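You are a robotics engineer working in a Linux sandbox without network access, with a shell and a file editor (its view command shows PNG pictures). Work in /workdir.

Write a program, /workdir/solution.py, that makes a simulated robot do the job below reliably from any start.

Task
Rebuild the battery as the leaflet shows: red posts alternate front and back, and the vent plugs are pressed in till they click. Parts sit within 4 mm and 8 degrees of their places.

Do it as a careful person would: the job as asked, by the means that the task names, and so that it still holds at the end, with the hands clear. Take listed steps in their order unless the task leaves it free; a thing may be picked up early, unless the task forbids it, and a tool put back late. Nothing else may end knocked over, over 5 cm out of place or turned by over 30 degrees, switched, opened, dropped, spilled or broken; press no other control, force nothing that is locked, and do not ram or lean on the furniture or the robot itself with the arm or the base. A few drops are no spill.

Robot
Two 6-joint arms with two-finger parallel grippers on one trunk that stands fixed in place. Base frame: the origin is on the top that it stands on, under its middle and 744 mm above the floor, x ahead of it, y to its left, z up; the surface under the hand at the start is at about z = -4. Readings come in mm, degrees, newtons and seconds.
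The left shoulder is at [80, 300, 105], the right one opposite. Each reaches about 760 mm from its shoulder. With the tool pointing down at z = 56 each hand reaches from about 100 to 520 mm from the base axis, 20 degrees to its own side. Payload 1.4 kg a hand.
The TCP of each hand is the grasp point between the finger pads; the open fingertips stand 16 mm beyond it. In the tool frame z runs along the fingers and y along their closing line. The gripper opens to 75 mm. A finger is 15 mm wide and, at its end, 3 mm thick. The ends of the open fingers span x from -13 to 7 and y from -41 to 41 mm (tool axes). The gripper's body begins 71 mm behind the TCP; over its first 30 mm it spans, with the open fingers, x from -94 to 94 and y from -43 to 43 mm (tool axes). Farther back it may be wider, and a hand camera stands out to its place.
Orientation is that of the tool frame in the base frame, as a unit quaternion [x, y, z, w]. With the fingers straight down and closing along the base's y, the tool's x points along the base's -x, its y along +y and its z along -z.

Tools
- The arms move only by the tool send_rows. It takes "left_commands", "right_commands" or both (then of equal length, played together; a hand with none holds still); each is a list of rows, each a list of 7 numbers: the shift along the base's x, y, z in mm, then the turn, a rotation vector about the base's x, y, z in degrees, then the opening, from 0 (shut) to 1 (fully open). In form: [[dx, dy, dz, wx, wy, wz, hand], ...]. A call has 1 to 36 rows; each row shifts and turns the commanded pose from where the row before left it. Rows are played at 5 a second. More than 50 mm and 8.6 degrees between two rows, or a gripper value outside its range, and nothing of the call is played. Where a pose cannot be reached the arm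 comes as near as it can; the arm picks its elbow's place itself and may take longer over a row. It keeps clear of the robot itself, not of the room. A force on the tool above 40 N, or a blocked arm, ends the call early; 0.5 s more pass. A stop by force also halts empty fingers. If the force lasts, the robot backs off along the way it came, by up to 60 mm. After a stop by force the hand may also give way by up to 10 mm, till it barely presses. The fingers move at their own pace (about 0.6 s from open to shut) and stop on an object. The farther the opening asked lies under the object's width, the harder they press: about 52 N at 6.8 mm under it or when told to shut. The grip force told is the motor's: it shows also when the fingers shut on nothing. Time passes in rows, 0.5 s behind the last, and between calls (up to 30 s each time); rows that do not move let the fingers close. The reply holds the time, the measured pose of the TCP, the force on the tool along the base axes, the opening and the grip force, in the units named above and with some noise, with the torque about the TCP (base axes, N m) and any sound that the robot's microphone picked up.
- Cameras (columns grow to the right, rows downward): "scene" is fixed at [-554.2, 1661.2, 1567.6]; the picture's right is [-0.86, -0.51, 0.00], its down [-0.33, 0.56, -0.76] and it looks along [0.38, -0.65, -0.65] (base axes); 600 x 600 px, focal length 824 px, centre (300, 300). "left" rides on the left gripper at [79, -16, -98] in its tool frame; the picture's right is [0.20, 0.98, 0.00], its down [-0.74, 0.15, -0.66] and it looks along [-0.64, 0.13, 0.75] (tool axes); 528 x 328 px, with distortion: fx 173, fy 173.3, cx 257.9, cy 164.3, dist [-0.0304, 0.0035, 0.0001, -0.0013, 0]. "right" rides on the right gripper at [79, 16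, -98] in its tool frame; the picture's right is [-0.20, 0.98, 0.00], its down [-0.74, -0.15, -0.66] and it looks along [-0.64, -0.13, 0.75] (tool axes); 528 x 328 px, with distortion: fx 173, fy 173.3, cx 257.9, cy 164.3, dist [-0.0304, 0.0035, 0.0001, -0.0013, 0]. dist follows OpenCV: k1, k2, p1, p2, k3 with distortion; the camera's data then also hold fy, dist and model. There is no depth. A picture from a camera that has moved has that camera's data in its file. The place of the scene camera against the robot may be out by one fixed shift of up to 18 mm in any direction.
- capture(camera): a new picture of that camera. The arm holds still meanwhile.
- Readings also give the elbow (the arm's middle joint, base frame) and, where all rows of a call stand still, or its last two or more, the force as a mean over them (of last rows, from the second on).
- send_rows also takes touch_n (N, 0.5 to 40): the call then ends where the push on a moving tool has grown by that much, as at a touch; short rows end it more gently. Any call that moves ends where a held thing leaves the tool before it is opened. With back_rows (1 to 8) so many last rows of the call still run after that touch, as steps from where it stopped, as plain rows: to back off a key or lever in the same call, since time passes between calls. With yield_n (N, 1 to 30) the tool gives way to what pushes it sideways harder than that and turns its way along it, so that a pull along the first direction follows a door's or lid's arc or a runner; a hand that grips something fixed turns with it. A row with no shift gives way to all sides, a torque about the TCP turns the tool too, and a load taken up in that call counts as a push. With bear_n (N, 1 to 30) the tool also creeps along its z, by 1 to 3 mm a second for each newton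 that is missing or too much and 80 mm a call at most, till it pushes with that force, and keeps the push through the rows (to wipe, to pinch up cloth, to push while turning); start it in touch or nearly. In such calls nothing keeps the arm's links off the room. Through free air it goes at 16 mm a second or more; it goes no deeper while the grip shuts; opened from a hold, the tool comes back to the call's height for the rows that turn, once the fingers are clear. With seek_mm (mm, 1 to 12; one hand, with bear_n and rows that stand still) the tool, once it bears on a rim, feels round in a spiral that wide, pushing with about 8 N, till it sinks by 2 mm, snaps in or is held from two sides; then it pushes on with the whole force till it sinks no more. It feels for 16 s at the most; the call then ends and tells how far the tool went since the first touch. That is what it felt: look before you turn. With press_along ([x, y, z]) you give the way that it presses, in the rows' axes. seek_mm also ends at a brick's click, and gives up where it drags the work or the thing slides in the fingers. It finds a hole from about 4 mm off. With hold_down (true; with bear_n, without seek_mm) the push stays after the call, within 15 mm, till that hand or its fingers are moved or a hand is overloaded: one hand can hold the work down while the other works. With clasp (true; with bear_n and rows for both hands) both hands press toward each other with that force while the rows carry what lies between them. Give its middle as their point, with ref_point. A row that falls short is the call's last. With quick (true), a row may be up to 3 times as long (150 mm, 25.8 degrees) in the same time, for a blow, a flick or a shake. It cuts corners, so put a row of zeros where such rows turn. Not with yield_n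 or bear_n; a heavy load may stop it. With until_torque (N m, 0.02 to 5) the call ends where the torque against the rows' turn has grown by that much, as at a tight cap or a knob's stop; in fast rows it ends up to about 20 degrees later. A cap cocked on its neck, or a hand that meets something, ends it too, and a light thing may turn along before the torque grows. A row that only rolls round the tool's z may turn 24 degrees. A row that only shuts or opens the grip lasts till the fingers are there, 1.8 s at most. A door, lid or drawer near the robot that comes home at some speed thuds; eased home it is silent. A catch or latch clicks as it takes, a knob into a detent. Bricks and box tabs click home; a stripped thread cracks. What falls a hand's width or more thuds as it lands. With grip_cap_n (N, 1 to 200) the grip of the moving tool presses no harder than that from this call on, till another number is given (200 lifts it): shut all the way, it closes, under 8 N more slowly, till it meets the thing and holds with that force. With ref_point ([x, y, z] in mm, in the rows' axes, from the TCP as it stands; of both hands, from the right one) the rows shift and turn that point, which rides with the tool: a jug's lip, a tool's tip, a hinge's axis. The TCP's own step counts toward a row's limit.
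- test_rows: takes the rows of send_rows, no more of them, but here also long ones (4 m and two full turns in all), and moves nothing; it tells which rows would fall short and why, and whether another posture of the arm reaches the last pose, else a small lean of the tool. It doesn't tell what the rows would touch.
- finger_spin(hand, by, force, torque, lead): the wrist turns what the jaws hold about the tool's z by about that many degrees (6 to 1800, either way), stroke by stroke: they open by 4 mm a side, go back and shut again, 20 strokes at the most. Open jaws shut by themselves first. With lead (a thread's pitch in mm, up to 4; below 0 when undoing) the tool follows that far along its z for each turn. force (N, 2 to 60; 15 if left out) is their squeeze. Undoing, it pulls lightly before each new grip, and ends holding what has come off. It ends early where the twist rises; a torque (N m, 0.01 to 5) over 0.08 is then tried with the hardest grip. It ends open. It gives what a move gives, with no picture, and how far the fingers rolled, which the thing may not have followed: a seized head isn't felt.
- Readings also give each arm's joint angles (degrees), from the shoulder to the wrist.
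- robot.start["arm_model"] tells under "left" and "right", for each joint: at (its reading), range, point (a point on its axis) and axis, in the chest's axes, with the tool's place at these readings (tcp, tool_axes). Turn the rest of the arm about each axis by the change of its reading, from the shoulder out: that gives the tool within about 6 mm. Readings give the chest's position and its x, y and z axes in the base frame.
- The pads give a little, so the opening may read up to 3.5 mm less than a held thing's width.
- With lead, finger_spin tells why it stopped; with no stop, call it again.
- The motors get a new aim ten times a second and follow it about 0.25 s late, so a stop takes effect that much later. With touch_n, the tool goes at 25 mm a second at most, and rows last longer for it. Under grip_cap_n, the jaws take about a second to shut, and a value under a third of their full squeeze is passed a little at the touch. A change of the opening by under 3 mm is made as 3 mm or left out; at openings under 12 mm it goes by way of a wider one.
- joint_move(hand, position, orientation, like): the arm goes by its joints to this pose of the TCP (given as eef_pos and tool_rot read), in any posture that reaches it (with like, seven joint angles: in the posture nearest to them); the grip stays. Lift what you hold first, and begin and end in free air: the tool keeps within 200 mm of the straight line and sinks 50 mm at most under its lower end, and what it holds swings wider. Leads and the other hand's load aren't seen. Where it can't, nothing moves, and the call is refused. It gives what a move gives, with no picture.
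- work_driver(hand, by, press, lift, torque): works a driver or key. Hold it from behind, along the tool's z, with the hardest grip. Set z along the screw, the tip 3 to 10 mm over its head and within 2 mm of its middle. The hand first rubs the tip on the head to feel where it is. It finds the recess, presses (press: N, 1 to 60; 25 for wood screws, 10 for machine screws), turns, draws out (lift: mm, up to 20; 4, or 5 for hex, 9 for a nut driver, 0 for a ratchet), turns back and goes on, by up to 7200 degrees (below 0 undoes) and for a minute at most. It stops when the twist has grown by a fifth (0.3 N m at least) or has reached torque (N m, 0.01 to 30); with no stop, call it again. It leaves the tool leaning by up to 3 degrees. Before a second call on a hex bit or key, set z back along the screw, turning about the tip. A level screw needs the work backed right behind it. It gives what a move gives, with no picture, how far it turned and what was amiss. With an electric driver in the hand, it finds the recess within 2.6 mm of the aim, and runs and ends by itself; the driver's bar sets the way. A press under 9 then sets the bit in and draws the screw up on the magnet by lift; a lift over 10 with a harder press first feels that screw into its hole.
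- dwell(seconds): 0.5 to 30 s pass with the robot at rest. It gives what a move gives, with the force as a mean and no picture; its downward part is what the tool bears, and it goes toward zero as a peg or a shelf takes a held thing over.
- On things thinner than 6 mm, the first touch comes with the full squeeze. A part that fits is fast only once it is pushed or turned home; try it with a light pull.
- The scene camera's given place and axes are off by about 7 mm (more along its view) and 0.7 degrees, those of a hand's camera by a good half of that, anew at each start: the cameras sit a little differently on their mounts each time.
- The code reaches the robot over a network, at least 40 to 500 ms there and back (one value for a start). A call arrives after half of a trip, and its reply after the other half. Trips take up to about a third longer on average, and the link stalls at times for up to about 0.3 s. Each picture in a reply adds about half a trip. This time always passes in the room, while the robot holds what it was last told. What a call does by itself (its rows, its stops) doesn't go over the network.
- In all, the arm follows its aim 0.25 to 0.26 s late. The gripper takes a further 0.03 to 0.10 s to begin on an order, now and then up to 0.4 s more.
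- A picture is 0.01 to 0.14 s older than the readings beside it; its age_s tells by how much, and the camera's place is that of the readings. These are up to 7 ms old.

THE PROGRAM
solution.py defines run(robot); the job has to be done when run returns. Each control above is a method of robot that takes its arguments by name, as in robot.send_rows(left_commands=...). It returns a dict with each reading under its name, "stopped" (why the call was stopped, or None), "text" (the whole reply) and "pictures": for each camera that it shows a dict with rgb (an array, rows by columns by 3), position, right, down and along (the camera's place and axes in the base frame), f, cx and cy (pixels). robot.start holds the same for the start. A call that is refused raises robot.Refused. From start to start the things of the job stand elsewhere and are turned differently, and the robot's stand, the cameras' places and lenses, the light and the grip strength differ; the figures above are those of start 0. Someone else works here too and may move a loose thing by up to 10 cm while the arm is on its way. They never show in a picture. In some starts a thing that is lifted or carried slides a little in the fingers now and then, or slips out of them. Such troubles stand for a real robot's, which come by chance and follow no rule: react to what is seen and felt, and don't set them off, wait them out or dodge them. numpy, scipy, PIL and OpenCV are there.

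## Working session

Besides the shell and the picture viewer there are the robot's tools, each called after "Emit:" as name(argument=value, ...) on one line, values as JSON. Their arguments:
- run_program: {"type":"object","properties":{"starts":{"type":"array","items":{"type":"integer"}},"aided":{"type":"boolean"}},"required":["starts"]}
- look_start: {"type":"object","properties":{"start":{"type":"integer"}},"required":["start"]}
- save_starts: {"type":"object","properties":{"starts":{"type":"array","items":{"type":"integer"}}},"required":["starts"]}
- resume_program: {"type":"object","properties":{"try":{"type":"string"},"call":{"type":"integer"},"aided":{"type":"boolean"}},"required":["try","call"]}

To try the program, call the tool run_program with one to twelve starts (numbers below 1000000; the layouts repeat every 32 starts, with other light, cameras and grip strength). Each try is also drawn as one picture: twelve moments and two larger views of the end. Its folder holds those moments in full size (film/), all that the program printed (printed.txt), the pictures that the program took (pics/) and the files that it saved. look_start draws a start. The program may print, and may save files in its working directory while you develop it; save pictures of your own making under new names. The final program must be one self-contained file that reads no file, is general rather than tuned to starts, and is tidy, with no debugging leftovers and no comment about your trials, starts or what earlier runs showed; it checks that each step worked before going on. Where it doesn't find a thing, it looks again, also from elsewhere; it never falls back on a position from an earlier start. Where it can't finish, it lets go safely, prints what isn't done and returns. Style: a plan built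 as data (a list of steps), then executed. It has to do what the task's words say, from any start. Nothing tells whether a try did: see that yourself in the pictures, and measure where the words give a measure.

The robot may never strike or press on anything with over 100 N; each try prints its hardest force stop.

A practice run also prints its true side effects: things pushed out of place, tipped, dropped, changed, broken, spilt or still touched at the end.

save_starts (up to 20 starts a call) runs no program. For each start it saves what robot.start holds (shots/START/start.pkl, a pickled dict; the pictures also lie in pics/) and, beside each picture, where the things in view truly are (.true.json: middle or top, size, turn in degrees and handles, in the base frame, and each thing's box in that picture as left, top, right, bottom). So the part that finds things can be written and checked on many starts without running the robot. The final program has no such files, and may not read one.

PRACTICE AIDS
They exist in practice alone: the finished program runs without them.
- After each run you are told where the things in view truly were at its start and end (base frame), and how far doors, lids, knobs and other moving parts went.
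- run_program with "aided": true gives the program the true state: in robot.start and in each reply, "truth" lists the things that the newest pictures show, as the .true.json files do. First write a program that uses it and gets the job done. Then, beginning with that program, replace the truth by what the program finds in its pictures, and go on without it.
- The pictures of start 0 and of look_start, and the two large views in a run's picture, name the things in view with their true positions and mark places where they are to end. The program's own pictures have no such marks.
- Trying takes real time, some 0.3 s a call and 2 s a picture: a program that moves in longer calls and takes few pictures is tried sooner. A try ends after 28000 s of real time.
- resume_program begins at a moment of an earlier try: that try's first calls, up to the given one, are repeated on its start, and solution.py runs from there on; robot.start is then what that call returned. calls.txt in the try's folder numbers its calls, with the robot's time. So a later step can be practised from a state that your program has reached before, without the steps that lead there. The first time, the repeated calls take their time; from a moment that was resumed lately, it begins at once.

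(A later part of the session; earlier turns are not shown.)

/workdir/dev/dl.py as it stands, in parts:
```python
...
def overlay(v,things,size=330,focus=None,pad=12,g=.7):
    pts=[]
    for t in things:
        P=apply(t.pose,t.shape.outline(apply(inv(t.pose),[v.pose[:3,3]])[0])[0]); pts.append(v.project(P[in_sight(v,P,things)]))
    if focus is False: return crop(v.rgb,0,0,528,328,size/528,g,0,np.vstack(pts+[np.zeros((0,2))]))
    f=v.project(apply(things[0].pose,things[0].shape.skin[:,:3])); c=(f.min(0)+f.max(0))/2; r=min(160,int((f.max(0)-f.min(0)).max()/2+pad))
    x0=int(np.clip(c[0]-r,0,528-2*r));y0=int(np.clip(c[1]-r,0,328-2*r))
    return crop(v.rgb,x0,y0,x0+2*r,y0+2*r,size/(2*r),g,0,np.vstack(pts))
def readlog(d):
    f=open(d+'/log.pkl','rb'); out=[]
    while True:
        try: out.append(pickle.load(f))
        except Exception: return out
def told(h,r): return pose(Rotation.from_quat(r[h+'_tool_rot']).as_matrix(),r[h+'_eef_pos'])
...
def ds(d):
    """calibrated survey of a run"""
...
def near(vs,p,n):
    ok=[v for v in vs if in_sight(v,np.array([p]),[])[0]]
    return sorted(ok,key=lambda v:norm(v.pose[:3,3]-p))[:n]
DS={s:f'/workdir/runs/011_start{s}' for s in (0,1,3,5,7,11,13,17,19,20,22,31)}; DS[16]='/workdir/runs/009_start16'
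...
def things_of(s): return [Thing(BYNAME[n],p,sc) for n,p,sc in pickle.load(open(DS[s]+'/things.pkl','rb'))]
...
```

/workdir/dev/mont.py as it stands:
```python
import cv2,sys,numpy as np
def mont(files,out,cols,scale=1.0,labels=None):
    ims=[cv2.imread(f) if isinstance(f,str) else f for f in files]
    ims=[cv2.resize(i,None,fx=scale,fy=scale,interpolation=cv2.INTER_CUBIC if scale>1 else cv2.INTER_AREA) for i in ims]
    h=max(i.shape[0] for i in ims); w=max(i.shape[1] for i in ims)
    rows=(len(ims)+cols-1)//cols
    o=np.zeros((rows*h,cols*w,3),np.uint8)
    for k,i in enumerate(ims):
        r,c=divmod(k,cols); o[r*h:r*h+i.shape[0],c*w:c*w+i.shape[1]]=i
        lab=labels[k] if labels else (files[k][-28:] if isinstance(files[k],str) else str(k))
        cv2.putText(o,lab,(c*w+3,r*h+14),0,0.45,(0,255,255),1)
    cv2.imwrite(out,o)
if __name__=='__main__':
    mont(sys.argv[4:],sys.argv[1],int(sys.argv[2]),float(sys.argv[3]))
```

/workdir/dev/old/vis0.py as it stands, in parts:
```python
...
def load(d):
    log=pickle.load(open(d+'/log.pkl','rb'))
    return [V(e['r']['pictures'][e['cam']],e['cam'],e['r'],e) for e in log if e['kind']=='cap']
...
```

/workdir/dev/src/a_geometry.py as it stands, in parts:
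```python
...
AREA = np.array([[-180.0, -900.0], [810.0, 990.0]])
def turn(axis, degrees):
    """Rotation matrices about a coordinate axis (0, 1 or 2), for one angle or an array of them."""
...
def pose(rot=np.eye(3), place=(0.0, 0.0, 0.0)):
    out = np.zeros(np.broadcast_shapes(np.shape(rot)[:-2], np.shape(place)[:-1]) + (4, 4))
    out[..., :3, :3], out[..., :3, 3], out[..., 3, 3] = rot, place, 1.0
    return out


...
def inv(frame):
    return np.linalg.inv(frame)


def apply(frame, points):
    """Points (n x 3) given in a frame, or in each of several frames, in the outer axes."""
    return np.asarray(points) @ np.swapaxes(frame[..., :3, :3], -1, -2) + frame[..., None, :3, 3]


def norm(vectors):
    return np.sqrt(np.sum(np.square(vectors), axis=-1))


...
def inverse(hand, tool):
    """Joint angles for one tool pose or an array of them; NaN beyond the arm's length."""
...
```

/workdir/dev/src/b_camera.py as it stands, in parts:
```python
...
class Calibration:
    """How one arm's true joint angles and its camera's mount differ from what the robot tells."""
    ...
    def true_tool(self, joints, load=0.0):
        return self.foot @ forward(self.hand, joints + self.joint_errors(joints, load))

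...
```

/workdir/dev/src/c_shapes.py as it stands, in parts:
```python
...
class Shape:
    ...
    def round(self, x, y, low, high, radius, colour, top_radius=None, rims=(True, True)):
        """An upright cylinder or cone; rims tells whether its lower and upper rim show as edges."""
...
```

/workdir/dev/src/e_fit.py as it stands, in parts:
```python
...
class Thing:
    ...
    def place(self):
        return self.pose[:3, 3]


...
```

Emit:
run_program(starts=[16,3,5], aided=true)

```text
start 16: the program ran to its end; ended at 1854 s after 1304 calls; force stops 0; side effects: none; picture: runs/014_start16/film.png
truly, at the start (base frame, mm): lead plate pack middle [415.0, 195.0, 49.0], turned 6.0 degrees; lead plate pack middle [141.0, 158.0, 49.0], turned -174.0 degrees; lead plate pack middle [292.0, 130.0, 57.0], turned -37.0 degrees; lead plate pack middle [382.0, -113.0, 49.0], turned 38.0 degrees; lead plate pack middle [118.0, -131.0, 49.0], turned 20.0 degrees; lead plate pack middle [469.0, 239.0, 49.0], turned 175.0 degrees; battery lid middle [434.0, -348.0, 20.0], turned -83.0 degrees; lead link middle [351.0, -4.0, 0.0], turned -30.0 degrees; lead link middle [450.0, -186.0, 0.0], turned 15.0 degrees; lead link middle [231.0, -260.0, 6.0], turned -6.0 degrees; lead link middle [169.0, -33.0, 0.0], turned -83.0 degrees; lead link middle [137.0, -350.0, 0.0], turned -167.0 degrees; vent plug middle [329.0, -261.0, 13.0], turned 97.0 degrees; vent plug middle [334.0, -300.0, 13.0], turned 97.0 degrees; vent plug middle [339.0, -340.0, 13.0], turned 97.0 degrees; vent plug middle [343.0, -380.0, 13.0], turned 97.0 degrees
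truly, at the end (base frame, mm): lead plate pack middle [415.0, 195.0, 49.0], turned 6.0 degrees; lead plate pack middle [141.0, 158.0, 49.0], turned -174.0 degrees; lead plate pack middle [292.0, 130.0, 57.0], turned -37.0 degrees; lead plate pack middle [382.0, -113.0, 49.0], turned 38.0 degrees; lead plate pack middle [118.0, -131.0, 49.0], turned 20.0 degrees; lead plate pack middle [469.0, 239.0, 49.0], turned 175.0 degrees; battery lid middle [139.0, -21.0, 51.0], turned 175.0 degrees; lead link middle [351.0, -4.0, 0.0], turned -30.0 degrees; lead link middle [450.0, -186.0, 0.0], turned 15.0 degrees; lead link middle [230.0, -261.0, 6.0], turned -6.0 degrees; lead link middle [169.0, -33.0, 0.0], turned -83.0 degrees; lead link middle [137.0, -350.0, 0.0], turned -167.0 degrees; vent plug middle [195.0, -26.0, 99.0], turned 3.0 degrees; hood thumb nut middle [162.0, 631.0, 101.0], turned -83.0 degrees; charger hood middle [213.0, 566.0, 70.0], turned -83.0 degrees; hood thumb nut middle [263.0, 502.0, 101.0], turned -83.0 degrees
vent plug of cell 2: it is not where it was put; looking again
vent plug of cell 2: it is not where it was put; looking again
vent plug of cell 3: it is not where it was put; looking again
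vent plug of cell 3: it is not where it was put; looking again
vent plug of cell 3: it is not where it was put; looking again
vent plug of cell 4: it is not where it was put; looking again
plus terminal cover: it is not where it was put; looking again

start 3: the program ran to its end; ended at 2496 s after 1530 calls; force stops 0; side effects: none; picture: runs/014_start3/film.png
truly, at the start (base frame, mm): lead plate pack middle [184.0, 313.0, 15.0], turned -15.0 degrees; lead plate pack middle [317.0, 473.0, 59.0], turned 162.0 degrees; lead plate pack middle [158.0, 133.0, 51.0], turned -64.0 degrees; lead plate pack middle [409.0, 281.0, 51.0], turned -74.0 degrees; lead plate pack middle [93.0, 490.0, 51.0], turned 169.0 degrees; lead plate pack middle [357.0, 346.0, 55.0], turned -149.0 degrees; battery lid middle [414.0, 10.0, 20.0], turned 83.0 degrees; lead link middle [421.0, -253.0, 2.0], turned 153.0 degrees; lead link middle [159.0, -60.0, 2.0], turned 99.0 degrees; lead link middle [218.0, -68.0, 8.0], turned 112.0 degrees; lead link middle [381.0, 166.0, 2.0], turned -135.0 degrees; lead link middle [60.0, -102.0, 2.0], turned 61.0 degrees; plus terminal cover middle [180.0, 30.0, 7.0], turned -172.0 degrees; vent plug middle [302.0, 83.0, 7.0], turned -117.0 degrees; vent plug middle [320.0, -14.0, 15.0], turned 92.0 degrees; vent plug middle [322.0, -54.0, 15.0], turned 92.0 degrees
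truly, at the end (base frame, mm): lead plate pack middle [184.0, 313.0, 15.0], turned -15.0 degrees; lead plate pack middle [317.0, 473.0, 59.0], turned 162.0 degrees; lead plate pack middle [158.0, 132.0, 51.0], turned -65.0 degrees; lead plate pack middle [409.0, 281.0, 51.0], turned -74.0 degrees; lead plate pack middle [93.0, 490.0, 51.0], turned 169.0 degrees; lead plate pack middle [357.0, 346.0, 55.0], turned -149.0 degrees; battery lid middle [185.0, 330.0, 56.0], turned -20.0 degrees; lead link middle [421.0, -253.0, 2.0], turned 153.0 degrees; lead link middle [159.0, -60.0, 2.0], turned 99.0 degrees; lead link middle [218.0, -66.0, 8.0], turned 112.0 degrees; lead link middle [381.0, 166.0, 2.0], turned -135.0 degrees; lead link middle [60.0, -102.0, 2.0], turned 61.0 degrees; vent plug middle [236.0, 311.0, 106.0], turned 88.0 degrees; scrap tray middle [227.0, 673.0, 15.0], turned -88.0 degrees; two-volt cell middle [305.0, -547.0, 44.0], turned -88.0 degrees; two-volt cell middle [308.0, -637.0, 44.0], turned -88.0 degrees
vent plug of cell 2: it is not where it was put; looking again
vent plug of cell 2: it is not where it was put; looking again
vent plug of cell 2: it is not where it was put; looking again
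vent plug of cell 3: it is not where it was put; looking again
vent plug of cell 3: it is not where it was put; looking again
vent plug of cell 3: the fingers don't get round it; looking again
vent plug of cell 4: it is not where it was put; looking again
plus terminal cover: it is not where it was put; looking again

start 5: the program ran to its end; ended at 2283 s after 1412 calls; force stops 0; side effects: none; picture: runs/014_start5/film.png
truly, at the start (base frame, mm): lead plate pack middle [477.0, 402.0, 47.0], turned -21.0 degrees; lead plate pack middle [307.0, 228.0, 47.0], turned 107.0 degrees; lead plate pack middle [395.0, 178.0, 47.0], turned 110.0 degrees; lead plate pack middle [426.0, 290.0, 4.0], turned 9.0 degrees; lead plate pack middle [100.0, 47.0, 47.0], turned -78.0 degrees; lead plate pack middle [228.0, 336.0, 55.0], turned -175.0 degrees; battery lid middle [456.0, -170.0, 18.0], turned -79.0 degrees; lead link middle [183.0, -79.0, -2.0], turned 134.0 degrees; lead link middle [386.0, 87.0, -2.0], turned 110.0 degrees; lead link middle [192.0, -242.0, -2.0], turned -105.0 degrees; lead link middle [354.0, -332.0, 2.0], turned 102.0 degrees; lead link middle [260.0, -47.0, -2.0], turned -162.0 degrees; plus terminal cover middle [304.0, -353.0, 1.0], turned -179.0 degrees; vent plug middle [299.0, -80.0, 7.0], turned -82.0 degrees; vent plug middle [352.0, -129.0, 11.0], turned 101.0 degrees; vent plug middle [360.0, -169.0, 11.0], turned 101.0 degrees
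truly, at the end (base frame, mm): lead plate pack middle [477.0, 402.0, 47.0], turned -21.0 degrees; lead plate pack middle [308.0, 228.0, 47.0], turned 106.0 degrees; lead plate pack middle [395.0, 178.0, 47.0], turned 110.0 degrees; lead plate pack middle [426.0, 290.0, 4.0], turned 9.0 degrees; lead plate pack middle [100.0, 47.0, 47.0], turned -78.0 degrees; lead plate pack middle [228.0, 336.0, 55.0], turned -175.0 degrees; battery lid middle [192.0, 199.0, 61.0], turned 162.0 degrees; lead link middle [183.0, -79.0, -2.0], turned 134.0 degrees; lead link middle [386.0, 87.0, -2.0], turned 110.0 degrees; lead link middle [192.0, -242.0, -2.0], turned -105.0 degrees; lead link middle [354.0, -332.0, 2.0], turned 102.0 degrees; lead link middle [260.0, -47.0, -2.0], turned -162.0 degrees; plus terminal cover middle [153.0, -161.0, 1.0], turned 177.0 degrees; vent plug middle [276.0, 91.0, 9.0], turned 106.0 degrees; vent plug middle [255.0, 92.0, 9.0], turned -178.0 degrees; vent plug middle [248.0, 118.0, 7.0], turned 74.0 degrees
vent plug of cell 1: it is not where it was put; looking again
vent plug of cell 2: the hand is held up above it; looking again
vent plug of cell 2: it is not where it was put; looking again
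vent plug of cell 2: it is not where it was put; looking again
vent plug of cell 3: it is not where it was put; looking again
vent plug of cell 3: it is not where it was put; looking again
vent plug of cell 3: it is not where it was put; looking again
plus terminal cover: it doesn't go in; looking again
plus terminal cover: it doesn't go in; looking again
```

```bash
cd /workdir/runs; grep -v -E "settle|recheck" 014_start16/trace.txt | cut -c1-150 | head -75
```

```text
1/0 t2 == lid right [ 433.3 -346.5   25.8] w46 tilt 15>14 3.31 SEAT
4/1 t7  look 0.88 [ 0.1  1.6 -0.3  0.1  0.2  0.2] T[-0.1 -1.7  0.5] t0/0
6/1 t12  at grasp [ 0.4 -1.3  3.5 -0.0 -0.5 -0.1]
7/1 t14  at grasp [-0.2  0.1  0.4 -0.1  0.0  0.1]
8/1 t16  width 45.00 [ 0.3  0.3  0.5 -0.1 -0.1  0.1] 52.30
11/2 t21  held 0.85 [-0.0  1.4 -0.3 -0.1  0.2  0.1] T[-0.1 -0.1  1.1] t1/0
11/2 t21  base 0.58 [-0.4  0.1 -0.6  0.1 -0.1  0.0]
14/3 t26  held 0.85 [-0.0 -0.0  0.0  0.0 -0.0  0.0] T[ 0.2 -1.1  0.6] t0/0
14/3 t26  base 0.58 [-1.3  1.0 -0.2  0.1 -0.2  0.0]
18/3 t36  lowered [0.0 0.0] 16.00 [ 0.1  0.3  0.2  0.2 -0.1  0.2]
19/3 t39  lowered [0.0 0.0] -1.00 [0.6 0.1 0.8 0.2 0.0 0.1]
22/4 t41  base 0.57 [-1.4  0.7 -0.5  0.1 -0.7 -0.0]
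22/4 t41  after 0.87 [ 1.4 -0.1  0.2  0.1  0.3  0.1] T[ 0.5 -0.3 -0.0] t0/0 False
22/4 t41 RESULT True
22/4 t41 == vent plug of cell 1 right [ 328.2 -259.2   18.6] w17 tilt 14>14 2.65 SEAT
24/5 t45  look 0.87 [ 0.0  0.7 -1.0 -0.4 -1.8 -0.0] T[-0.1 -1.3  1.4] t0/1
27/5 t52  at grasp [ 2.1  1.0  2.0  0.2 -0.3  0.1]
28/5 t54  at grasp [ 0.1 -0.8  0.4 -0.0 -0.3  0.2]
29/5 t55  width 16.40 [ 0.2 -0.3  0.3 -0.0 -0.3  0.2] 52.10
32/6 t60  held 0.80 [ 0.3  0.9 -0.3  0.7 -1.4 -0.3] T[-0.0 -0.8  0.3] t1/1
32/6 t60  base 0.87 [-0.1  0.7  0.0  0.1  0.1  0.1]
34/7 t63  held 0.82 [ 0.1  0.0 -0.2  0.2 -0.0 -0.1] T[ 0.2 -0.8  0.4] t1/0
34/7 t63  base 0.87 [-0.1  0.7 -0.2  0.1  0.2  0.0]
38/7 t73  lowered [0.0 0.0] -0.80 [ 0.4  0.3  2.3  0.2 -0.2  0.1]
39/7 t75  lowered [0.0 0.0] -1.00 [ 0.3  0.6  2.5  0.3 -0.2  0.1]
40/7 t76    press 6.00 [ 0.5 -0.3  1.8  0.2 -0.2  0.1] [2.1, 2.9, 7.6] False
41/7 t77    press 12.00 [ 0.8 -0.9  1.3  0.0 -0.3  0.0] [2.6, 2.6, 12.7] False
42/7 t79 TEXT heard: snap
42/7 t79    press 18.00 [ 0.4 -1.0 -0.4  0.2 -0.3 -0.2] [0.5, 0.0, 14.6] False
43/7 t80    press 24.00 [-0.9 -1.2 -1.0 -0.2 -0.2  0.0] [-0.2, 2.1, 20.0] False
44/7 t81    press 30.00 [-1.0 -3.0 -3.1 -0.6  0.0 -0.0] [-0.3, 1.9, 23.1] False
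48/8 t85  base 0.85 [ 0.5 -0.3 -0.5  0.0  0.2 -0.0]
48/8 t85  after 0.96 [-0.2  0.0  0.5 -0.1 -0.4 -0.0] T[ 0.2 -0.3  0.7] t0/0 False
48/8 t85 == vent plug of cell 1 right [267.1 -12.6 111.8] w17 tilt 14>15 3.08 SEAT
50/9 t89  look 0.88 [ 2.0 -0.9 -0.2 -1.1  0.3 -0.0] T[-1.6  0.6  0.4] t0/1
52/9 t95  at grasp [ 0.6 -1.4  0.2  0.0 -0.0 -0.2]
53/9 t96  at grasp [ 0.6 -0.5 -0.3 -0.1  0.0  0.1]
54/9 t98  width 16.40 [ 0.3 -0.5 -0.3  0.0  0.1  0.1] 52.50
57/10 t101  held 0.92 [ 0.5  1.4  0.2 -0.6 -1.2 -0.3] T[-1.2 -0.6 -0.1] t1/1
57/10 t101  base 0.27 [ 1.2 -2.6  0.5 -0.1  0.2  0.8]
60/11 t106  held 0.92 [ 0.0 -0.1  0.1 -0.0  0.1 -0.0] T[-2.2  0.7  0.1] t2/0
60/11 t106  base 0.31 [ 2.1 -4.1  0.2  0.2 -0.1 -0.6]
64/11 t116  lowered [0.0 0.0] -0.80 [ 0.4  0.2  6.5  0.3 -0.5 -0.2]
65/11 t118  lowered [0.0 0.0] -1.00 [-0.3  0.7  6.6  0.4 -0.5 -0.1]
66/11 t119    press 6.00 [-0.2 -0.3  5.3  0.1 -0.7 -0.2] [1.8, 0.6, 8.2] False
67/11 t120    press 12.00 [ 0.3 -1.2  4.7 -0.1 -0.6 -0.3] [-0.2, 0.2, 12.1] False
68/11 t122    press 18.00 [ 0.1 -1.7  3.7 -0.4 -0.6 -0.3] [-0.3, -0.8, 16.2] False
69/11 t123    press 24.00 [-0.3 -2.2  2.7 -0.8 -0.6 -0.3] [1.4, 1.0, 20.4] False
70/11 t124    press 30.00 [-1.1 -3.6 -0.3 -0.9 -0.8 -0.4] [1.6, 2.1, 26.4] False
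74/12 t129  base 0.36 [ 4.1 -3.4  0.5  0.2 -0.1 -0.2]
74/12 t129  after 0.92 [ 1.4 -1.8  6.3 -1.2  2.4  0.0] T[ 4.3 -4.3  6.7] t5/0 False
74/12 t129 == vent plug of cell 1 right [268.7 -14.5 117.6] w17 tilt 12>14 2.81 SEAT
76/13 t134  look 0.93 [ 1.5 -2.7  0.7  2.4  2.1 -0.1] T[ 1.4  0.2 -0.3] t5/4
78/13 t139  at grasp [-0.3 -1.3 -1.3 -0.1  0.4 -0.0]
79/13 t141  at grasp [ 0.0 -0.5 -0.8 -0.0 -0.1  0.1]
80/13 t142  width 16.70 [ 0.1 -0.7 -0.8  0.0 -0.2  0.1] 52.30
83/14 t146  held 0.74 [ 0.2  0.7  0.8 -0.1  1.4  0.0] T[ 0.2 -0.4  0.2] t4/2
83/14 t146  base 0.19 [ 2.0 -1.9  0.6  0.2 -0.1  0.3]
86/15 t151  held 0.71 [-0.1  0.0  0.2  0.3 -0.2 -0.1] T[ 0.1 -0.6  0.0] t2/0
86/15 t151  base 0.18 [-0.2  1.7 -0.4 -0.0  0.1  0.2]
88/15 t157  lowered [0.0 0.0] -0.80 [ 1.6 -1.2  7.1  0.2 -0.8  0.3]
90/16 t159  held 0.71 [ 0.2  0.1 -0.1  0.2 -0.8 -0.1] T[ 0.1 -0.8 -0.1] t1/1
90/16 t159  base 0.19 [ 0.9 -0.8  0.6  0.4 -0.1 -0.2]
94/16 t169  lowered [0.0 1.0] -0.80 [ 0.6 -0.2  6.1  0.2 -0.4  0.2]
95/16 t171  lowered [0.0 1.0] -1.00 [ 0.2 -0.0  6.2  0.3 -0.5  0.2]
96/16 t172    press 6.00 [-0.1  0.0  5.9  0.2 -0.5  0.3] [-0.6, -0.2, 4.9] False
97/16 t174    press 12.00 [ 0.1 -0.7  4.9 -0.0 -0.4  0.2] [-1.1, -0.6, 9.8] False
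98/16 t175    press 18.00 [-0.1 -1.2  4.4 -0.2 -0.3  0.2] [-0.3, 0.6, 15.8] False
99/16 t176    press 24.00 [-0.5 -1.9  3.3 -0.3 -0.3  0.2] [0.7, 2.3, 21.0] False
100/16 t178    press 30.00 [-1.2 -3.3  0.2 -0.7 -0.1  0.2] [0.2, 1.3, 26.0] False
104/17 t182  base 0.18 [ 0.9  0.5  1.3  0.1 -0.1  0.2]
104/17 t182  after 0.97 [ 0.6 -0.8  5.5  0.3 -0.5  0.0] T[ 2.2 -1.3  6.7] t0/0 False
104/17 t182 RESULT False
104/17 t182 == vent plug of cell 2 right [268.0 -13.5 116.8] w17 tilt 15>14 2.96 SEAT
106/18 t187  look 0.95 [ 2.1 -0.6  0.5  1.0 -0.3  0.0] T[-0.5  0.1  0.7] t0/1
```

```bash
cd /workdir/runs; grep -v -E "settle|recheck" 014_start3/trace.txt | cut -c1-150 | head -24; echo; grep -v -E "settle|recheck" 014_start5/trace.txt | cut -c1-150 | head -14
```

```text
198/128 t240 RESULT False
198/128 t240 == lid left [410.8  10.2  22.7] w46 tilt 18>15 3.47 SEAT
202/129 t265  look 0.77 [-1.0  0.1  0.4 -0.3  1.0 -0.4] T[ 0.7 -0.6  0.9] t7/6
204/129 t271  at grasp [ 1.1  0.9  1.4 -0.0 -0.1  0.1]
205/129 t273  at grasp [ 0.5  0.4  1.1  0.0  0.0 -0.0]
206/129 t274  width 45.10 [ 0.4  0.3  1.1 -0.1  0.0 -0.2] 50.70
209/130 t279  held 0.76 [ 0.3  0.8 -0.4  0.1  0.3 -0.1] T[ 1.5 -1.5  0.8] t1/0
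209/130 t279  base 0.51 [-0.7  1.6 -0.7 -0.1  0.0  0.6]
211/131 t282  held 0.77 [ 0.0  0.0  0.0 -0.1 -0.0 -0.0] T[ 1.1 -0.8  1.0] t0/0
211/131 t282  base 0.53 [-1.4  0.5 -0.2 -0.2 -0.0  0.6]
215/131 t293  lowered [0.0 0.0] 16.00 [ 0.1 -0.5  1.6 -0.0  0.1 -0.1]
216/131 t296  lowered [0.0 0.0] -1.00 [ 0.3  0.2  1.6 -0.1 -0.0  0.1]
219/132 t299  base 0.46 [-1.3  0.8 -1.1 -0.0 -0.6  0.6]
219/132 t299  after 0.78 [ 0.5  0.2  0.6  0.1  0.2 -0.1] T[ 0.6  0.3 -0.0] t0/0 False
219/132 t299 RESULT True
219/132 t299 == vent plug of cell 1 left [297.9  81.8  10.5] w17 tilt 15>15 2.83 SEAT
221/133 t305  look 0.87 [-0.8  0.6 -0.2  5.2  2.6  0.0] T[1.4 0.4 0.7] t0/5
224/133 t313  at grasp [ 0.5 -0.1  2.0 -0.1 -0.1 -0.1]
225/133 t315  at grasp [-0.7 -0.5 -1.8  0.1 -0.2 -0.2]
226/133 t316  width 16.30 [ 0.2  0.1 -1.7  0.1 -0.2 -0.1] 50.90
229/134 t322  held 0.77 [ 0.1  1.1  1.1  0.8 -2.3  0.4] T[-0.1  0.2  2.0] t0/2
229/134 t322  base 0.74 [ 0.8  0.3 -0.4  0.1 -0.0  0.6]
231/135 t325  held 0.79 [-0.1 -0.2 -0.1  0.4 -0.7  0.2] T[-0.4  0.8  1.8] t3/0
231/135 t325  base 0.75 [ 0.3 -0.6 -0.1 -0.0 -0.1  0.4]

198/128 t225 RESULT False
198/128 t225 == lid right [ 452.4 -170.2   24.6] w17 tilt 15>14 6.13 SEAT
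201/129 t243  look 0.80 [ 0.5 -0.9  0.6 -0.3 -0.0 -0.1] T[-0.3  0.1  0.7] t0/0
203/129 t248  at grasp [-0.1 -0.9 -0.2  0.1  0.0  0.1]
204/129 t250  width 16.20 [-0.2 -0.9 -0.2  0.1  0.0 -0.1] 52.00
207/130 t255  held 0.80 [-0.1  0.4 -0.7 -0.1  0.3 -0.3] T[ 0.2 -1.0 -0.1] t2/1
207/130 t255  base 0.53 [ 1.3  1.5  1.0 -0.2  1.4 -0.1]
210/131 t260  held 0.81 [-0.0  0.0  0.0  0.0  0.0 -0.0] T[ 0.8 -0.8 -0.7] t0/0
210/131 t260  base 0.48 [ 0.8  1.7  1.3 -0.4  1.8  0.0]
214/131 t271  lowered [0.0 0.0] 16.00 [ 1.0  0.2 -2.2 -0.1  0.2 -0.2]
215/131 t274  lowered [0.0 0.0] -1.00 [-0.6 -0.9  0.1 -0.2  0.1 -0.1]
218/132 t277  base 0.50 [ 0.8  0.7  0.3 -0.2  0.7 -0.1]
218/132 t277  after 0.80 [ 0.0 -0.1 -0.1 -0.2  0.2  0.0] T[ 0.7  0.7 -0.0] t0/0 False
218/132 t277 RESULT True
```

```bash
cd /workdir/runs; grep -v -E "settle|recheck" 014_start3/trace.txt | cut -c1-130 | sed -n 25,36p; echo; grep -v -E "settle|recheck" 014_start5/trace.txt | cut -c1-130 | sed -n 15,36p; cat 014_start*/trace.txt | grep TEXT | cut -d' ' -f4- | cut -c1-50| sort | uniq -c | sort -rn | head; cat 014_start*/trace.txt | grep -B2 -A1 "heard: snap" | cut -c1-110 | head -40
```

```text
234/135 t333  lowered [0.0 0.0] -0.80 [ 0.0 -0.7  1.4  0.0 -0.2 -0.3]
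235/135 t335  lowered [0.0 0.0] -1.00 [ 0.5  0.2  1.6  0.0 -0.2  0.1]
236/135 t337    press 6.00 [-0.4 -0.1  0.6 -0.2  0.1 -0.1] [1.1, -1.2, 6.2] False
237/135 t338    press 12.00 [-0.8 -0.2 -0.4 -0.1  0.5 -0.4] [1.9, -1.3, 11.6] False
238/135 t340 TEXT heard: snap
238/135 t340    press 18.00 [-2.3 -0.1 -1.7 -0.3  0.7 -0.4] [1.5, -0.6, 16.8] False
239/135 t341    press 24.00 [-2.8 -0.0 -3.8  0.1  1.5 -0.5] [2.6, -0.4, 19.1] False
240/135 t343    press 30.00 [-4.8  0.6 -5.7  0.3  1.8 -0.8] [1.4, 0.1, 24.0] False
244/136 t347  base 0.75 [ 1.3  0.1 -0.7 -0.1  0.2  0.3]
244/136 t347  after 0.96 [-0.2  0.1  3.2 -7.4  2.9 -0.0] T[ 0.7 -0.1  0.7] t0/0 False
244/136 t347 == vent plug of cell 1 left [275.7 277.0 114.5] w17 tilt 10>15 2.93 SEAT
246/137 t354  look 0.94 [-1.2 -0.1 -0.9  8.3 -4.7  0.2] T[ 2.0 -0.1 -1.6] t0/2

218/132 t277 == vent plug of cell 1 left [ 348.9 -129.5   18.2] w17 tilt 29>29 5.96 SEAT
221/133 t291  look 0.80 [ 0.6 -1.8 -0.9 -2.1 -0.3  0.0] T[-0.8  1.5  1.7] t0/2
223/133 t296  at grasp [ 0.3 -0.4  2.9 -0.2 -0.2  0.0]
224/133 t298  at grasp [ 0.8 -0.3  2.3 -0.2 -0.0  0.0]
225/133 t300  width 16.30 [ 0.5 -0.3  2.4 -0.2 -0.0  0.0] 51.90
228/134 t307  held 0.65 [ 0.9  1.0 -1.1 -0.2 -2.3  0.2] T[-0.1 -0.7  0.4] t1/1
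228/134 t307  base 0.89 [ 1.0  1.6 -0.7  0.1 -0.2  0.3]
230/135 t310  held 0.67 [-0.1  0.0  0.1  0.1 -0.4 -0.1] T[-0.6 -0.4  1.1] t3/0
230/135 t310  base 0.89 [ 0.6  1.3 -1.2  0.1 -0.1  0.2]
234/135 t321  lowered [0.0 0.0] -0.80 [ 0.7  0.1  2.8 -0.1 -0.2  0.0]
235/135 t323  lowered [0.0 0.0] -1.00 [ 0.7  0.0  3.0 -0.2 -0.3  0.1]
236/135 t324    press 6.00 [ 0.3  0.4  1.9 -0.0 -0.1  0.2] [0.5, -0.5, 7.4] False
237/135 t326    press 12.00 [-0.7  0.8  1.3 -0.1 -0.1  0.2] [0.7, -1.1, 11.1] False
238/135 t327 TEXT heard: snap
238/135 t327    press 18.00 [-2.4  1.3 -0.7  0.1  0.4  0.1] [-0.7, -0.2, 12.7] False
239/135 t329    press 24.00 [-3.9  2.5 -3.6  0.4  0.9 -0.1] [1.2, -4.1, 19.8] False
240/135 t330    press 30.00 [-4.6  2.4 -5.4  0.7  1.3  0.0] [1.8, -2.3, 23.6] False
244/136 t334  base 0.87 [-0.1  1.3 -1.0  0.0 -0.1 -0.2]
244/136 t334  after 0.97 [ 0.4 -0.0  0.1  0.4 -1.2  0.0] T[0.7 1.5 0.7] t0/0 False
244/136 t334 == vent plug of cell 1 left [263.9 150.8 111.4] w17 tilt 1>0 2.31 SEAT
246/137 t337  look 0.94 [ 0.6  1.7 -0.8 -0.4  0.3 -0.0] T[-0.3 -0.2  1.4] t0/0
246/137 t337 == vent plug of cell 1 left [264.5 152.6 110.6] w17 tilt 0>0 2.51 SEAT
      3 heard: thud
      3 heard: snap
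      1 left hand out of reach, approached as far as the a
40/7 t76    press 6.00 [ 0.5 -0.3  1.8  0.2 -0.2  0.1] [2.1, 2.9, 7.6] False
41/7 t77    press 12.00 [ 0.8 -0.9  1.3  0.0 -0.3  0.0] [2.6, 2.6, 12.7] False
42/7 t79 TEXT heard: snap
42/7 t79    press 18.00 [ 0.4 -1.0 -0.4  0.2 -0.3 -0.2] [0.5, 0.0, 14.6] False
--
236/135 t337    press 6.00 [-0.4 -0.1  0.6 -0.2  0.1 -0.1] [1.1, -1.2, 6.2] False
237/135 t338    press 12.00 [-0.8 -0.2 -0.4 -0.1  0.5 -0.4] [1.9, -1.3, 11.6] False
238/135 t340 TEXT heard: snap
238/135 t340    press 18.00 [-2.3 -0.1 -1.7 -0.3  0.7 -0.4] [1.5, -0.6, 16.8] False
--
236/135 t324    press 6.00 [ 0.3  0.4  1.9 -0.0 -0.1  0.2] [0.5, -0.5, 7.4] False
237/135 t326    press 12.00 [-0.7  0.8  1.3 -0.1 -0.1  0.2] [0.7, -1.1, 11.1] False
238/135 t327 TEXT heard: snap
238/135 t327    press 18.00 [-2.4  1.3 -0.7  0.1  0.4  0.1] [-0.7, -0.2, 12.7] False
```

```bash
cd /workdir/dev; cat > q11.py <<'EOF'
from dl import *
class FR:
    def __init__(s,d): s.start=readlog(d)[0][2]
C=[(1,562,645),(7,477,-47),(7,125,-250),(11,692,445),(11,565,625),(13,492,365),(13,441,290),(16,137,-349),(17,549,768),(19,460,748),(19,120,236),(22,348,7),(22,596,148),(22,52,-171),(31,358,614),(31,348,63)]
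ims=[];lab=[];last=None
for s,x,y in C:
    if s!=last: vs,cal,G=ds(s); last=s; th=things_of(s); H=np.load(DS[s]+'/H.npy')
    t=min(th,key=lambda t:norm(t.place[:2]-[x,y])); v=near(vs,t.place,1)[0]
    ims.append(overlay(v,[t],200,pad=35)); lab.append('%d %d,%d'%(s,x,y))
    i,j=((t.place[:2]-AREA[0])/3).astype(int); h=np.pad(H,40)[j:j+80,i:i+80]
    im=cv2.resize(cv2.applyColorMap((np.sqrt(np.minimum(h,300)/300)*255).astype(np.uint8),cv2.COLORMAP_JET),(200,200),interpolation=0)
    for o in th:
        for hl in o.shape.hulls: cv2.polylines(im,[cv2.convexHull(((apply(o.pose,hl)[:,:2]-t.place[:2])/1.2+100).astype(np.int32))],True,(255,255,255) if o is t else (150,150,150),1)
    ims.append(im.transpose(1,0,2)[::-1,::-1].copy()); lab.append('')
mont(ims,'/workdir/view/a.png',8,1,lab)
EOF
python3 q11.py
```

```text
(no output)
```

View /workdir/view/a.png

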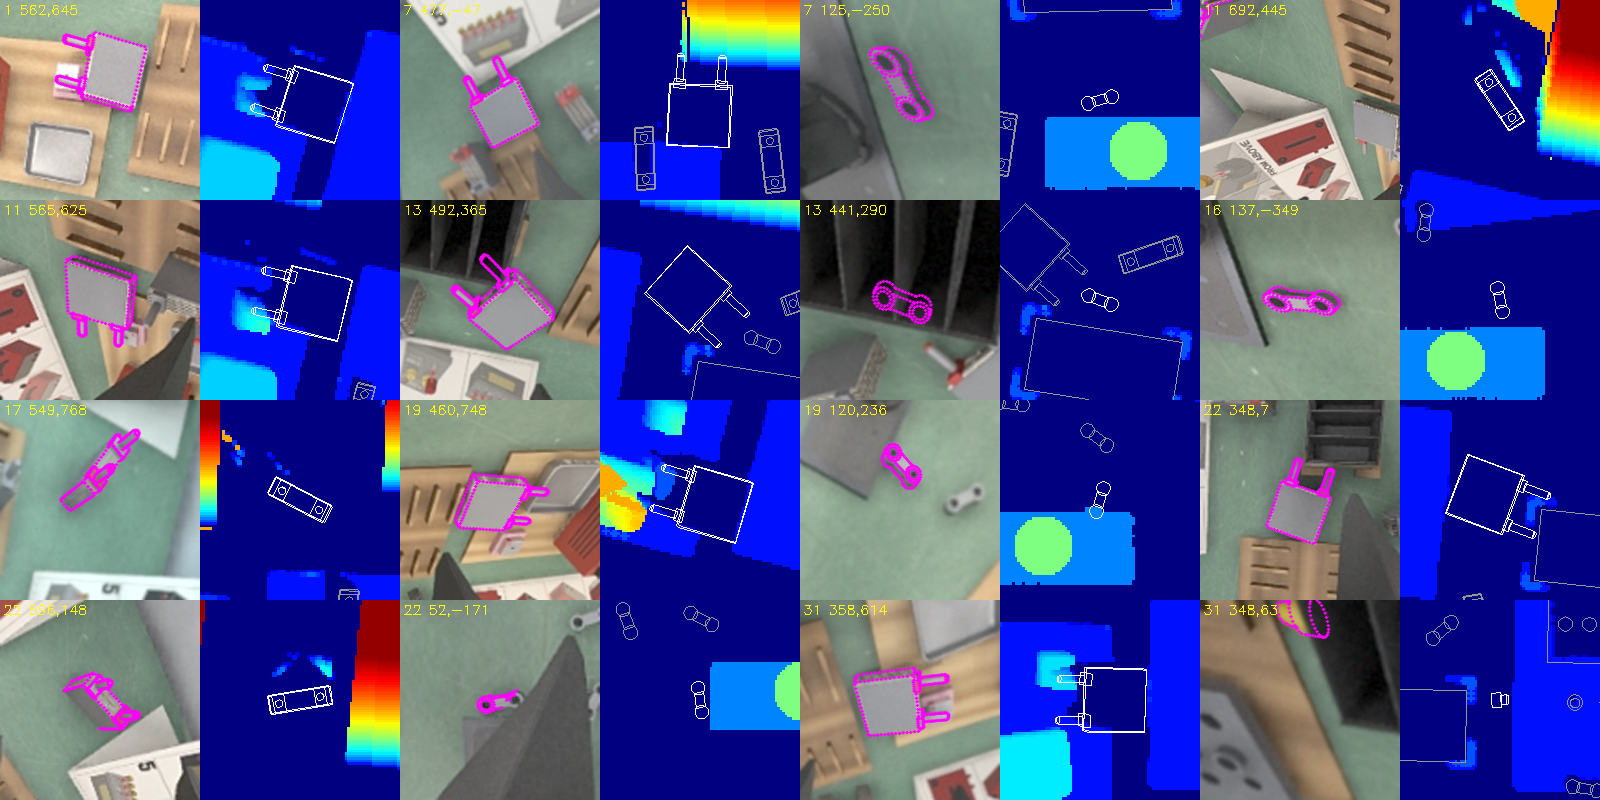

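```bash
cd /workdir/dev; grep -v settle ../runs/012_start16/trace.txt | grep -E "==|grasp|width|STOP|lifted|held" | cut -c1-130 | sed -n 19,44p; cat > q12.py <<'EOF'
from dl import *
d=glob.glob('/workdir/runs/'+sys.argv[1])[0]; L=readlog(d); h=sys.argv[2]
Ps,err,G=pickle.load(open(DS[int(d.split('start')[1])]+'/cal.pkl','rb')); c=Calibration(h,L[0][2]); c.errors=err[h]
for k in range(int(sys.argv[3]),int(sys.argv[4])+1):
    n,kw,r=L[k]
    if n=='capture': continue
    T=G@c.true_tool(inverse(h,told(h,r))); ts=[t for t in r['truth'] if 'pack' in t['name']]; t=min(ts,key=lambda t:norm(t['centre']-T[:3,3]))
    P=pose(turn(2,t['yaw']+180),t['centre']); R=inv(P)@T
    print(k,r['clock'],r[h+'_grip_width'],r[h+'_grip_force'],t['centre'],t['yaw'],t['tilt'],'tcp in pack',R[:3,3].round(1),'z',R[:3,2].round(2),'x',R[:3,0].round(2))
EOF
python3 q12.py 013_start16 left 92 95; python3 q12.py 012_start16 right 25 28
```

```text
62/12 t123 == plate pack of cell 4 right 23.00 5.79 True
67/13 t136  at grasp [-0.0  2.3  3.6  0.6 -0.0  0.2]
68/13 t137  width 23.90 [-0.5  2.4  3.5  0.6 -0.2  0.3] 52.10
69/13 t138  lifted [-0.1 -0.4 -1.1 -0.3 -0.0 -0.2] [-1.8, -6.7, -6.1] [0.08, 0.01, 0.04]
71/14 t144  held 0.56 [-0.3  0.4  1.7 -0.3  2.9  0.1]
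75/15 t151  held 0.53 [-0.2 -0.1  0.8 -0.1  0.9 -0.0]
83/16 t166 == plate pack of cell 5 left 59.00 9.79 True
88/17 t179  at grasp [-1.0  1.3 -0.2 -0.0  0.1  0.2]
89/17 t181  width 63.50 [-1.2  0.8 -0.2  0.0  0.1  0.1] 51.60
90/17 t182  lifted [ 0.0 -0.8 -2.1 -1.1  0.1 -0.1] [-2.9, 1.0, -6.2] [0.03, -0.04, 0.02]
92/18 t188  held 0.34 [ 2.6 -1.8  3.8  2.2  4.9 -4.9]
95/18 t196 STOP stopped in row 8 (left hand): the held thing left the tool; the commanded pose is now the measured one
96/19 t196  held 0.21 [ 0.7  0.1  0.4  0.2  0.2 -0.7]
105/20 t213 == plate pack of cell 6 left 9.00 16.72 True
110/21 t226  at grasp [ 0.3  0.9  3.8 -0.1 -0.4  0.2]
111/21 t228  width 8.40 [ 0.6  0.8  4.0 -0.2 -0.4  0.1] 52.40
112/21 t229  lifted [-0.0  0.1 -1.4  0.1  1.5 -0.0] [-2.1, 0.9, -6.2] [-0.06, -0.09, 0.02]
114/22 t233  held 0.50 [-0.5  1.7  2.7 -1.0 -1.7 -2.5]
118/23 t240  held 0.45 [ 0.3  0.1  0.5 -0.2  0.5 -1.3]
123/23 t253 STOP stopped in row 12 (left hand): the held thing left the tool; the commanded pose is now the measured one
92 205.9 72.5 0.0 [415.0, 195.0, 49.0] 6.0 0 tcp in pack [ 2.8  0.1 44.6] z [-0.51  0.01 -0.86] x [ 0.86 -0.01 -0.51]
93 207.7 58.3 51.7 [415.0, 195.0, 49.0] 6.0 0 tcp in pack [ 2.8 -0.  44.5] z [-0.51  0.01 -0.86] x [ 0.86 -0.01 -0.51]
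94 209.0 59.8 0.1 [408.0, 199.0, 49.0] 8.0 0 tcp in pack [-0.2  2.  68.2] z [-0.49  0.01 -0.87] x [ 0.87 -0.04 -0.49]
95 210.4 0.0 39.8 [407.0, 200.0, 49.0] 8.0 0 tcp in pack [-5.   5.9 80.8] z [-0.5   0.02 -0.87] x [ 0.87 -0.04 -0.5 ]
25 54.5 73.2 0.1 [118.0, -131.0, 49.0] 20.0 0 tcp in pack [ 3.8  0.1 36.9] z [-0.34 -0.   -0.94] x [ 0.94  0.01 -0.34]
26 55.8 58.3 52.1 [118.0, -131.0, 49.0] 20.0 0 tcp in pack [ 3.5  0.1 37.4] z [-0.34 -0.   -0.94] x [ 0.94  0.01 -0.34]
27 57.1 58.3 52.0 [116.0, -136.0, 76.0] 20.0 1 tcp in pack [ 2.6 -0.3 37.1] z [-0.33  0.01 -0.94] x [ 0.94  0.01 -0.33]
28 61.3 58.3 52.3 [264.0, -46.0, 144.0] 96.0 3 tcp in pack [ 2.9  2.9 37.7] z [-0.31 -0.03 -0.95] x [ 0.95 -0.   -0.31]
```

```bash
cd /workdir/dev; python3 q12.py 012_start16 left 110 122
```

```text
110 226.3 26.7 0.2 [469.0, 239.0, 49.0] 175.0 0 tcp in pack [ -2.3 -26.6  49.3] z [ 0.36  0.62 -0.7 ] x [-0.34 -0.61 -0.72]
111 227.6 8.4 52.4 [469.0, 239.0, 49.0] 175.0 0 tcp in pack [ -2.  -26.6  49.4] z [ 0.36  0.62 -0.7 ] x [-0.34 -0.61 -0.71]
112 228.9 8.4 51.5 [461.0, 237.0, 71.0] 174.0 2 tcp in pack [  0.1 -26.5  50.3] z [ 0.33  0.61 -0.72] x [-0.36 -0.62 -0.69]
113 233.0 8.4 52.0 [342.0, -75.0, 160.0] 115.0 22 tcp in pack [  1.3 -49.6  36.1] z [ 0.36  0.63 -0.69] x [-0.6  -0.41 -0.69]
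115 235.7 8.4 52.5 [342.0, -76.0, 160.0] 114.0 23 tcp in pack [  3.1 -49.9  35.7] z [ 0.33  0.64 -0.7 ] x [-0.65 -0.38 -0.66]
116 238.0 8.4 52.3 [337.0, -78.0, 164.0] 114.0 25 tcp in pack [  3.5 -53.1  34.2] z [ 0.34  0.64 -0.69] x [-0.66 -0.36 -0.66]
117 240.3 8.7 52.2 [331.0, -78.0, 167.0] 116.0 27 tcp in pack [  2.7 -54.2  33.5] z [ 0.37  0.64 -0.68] x [-0.66 -0.33 -0.67]
119 243.0 8.7 52.2 [329.0, -79.0, 169.0] 114.0 27 tcp in pack [  4.3 -54.7  32.1] z [ 0.36  0.65 -0.67] x [-0.66 -0.33 -0.67]
120 245.3 8.7 51.7 [328.0, -80.0, 170.0] 114.0 28 tcp in pack [  3.4 -54.6  31.5] z [ 0.36  0.65 -0.67] x [-0.66 -0.32 -0.68]
121 247.6 9.0 51.3 [328.0, -82.0, 171.0] 113.0 28 tcp in pack [  5.  -54.6  30.7] z [ 0.35  0.66 -0.67] x [-0.66 -0.33 -0.68]
122 250.1 9.9 52.1 [331.0, -87.0, 170.0] 108.0 29 tcp in pack [  9.  -54.3  30.9] z [ 0.33  0.7  -0.64] x [-0.59 -0.38 -0.72]
```

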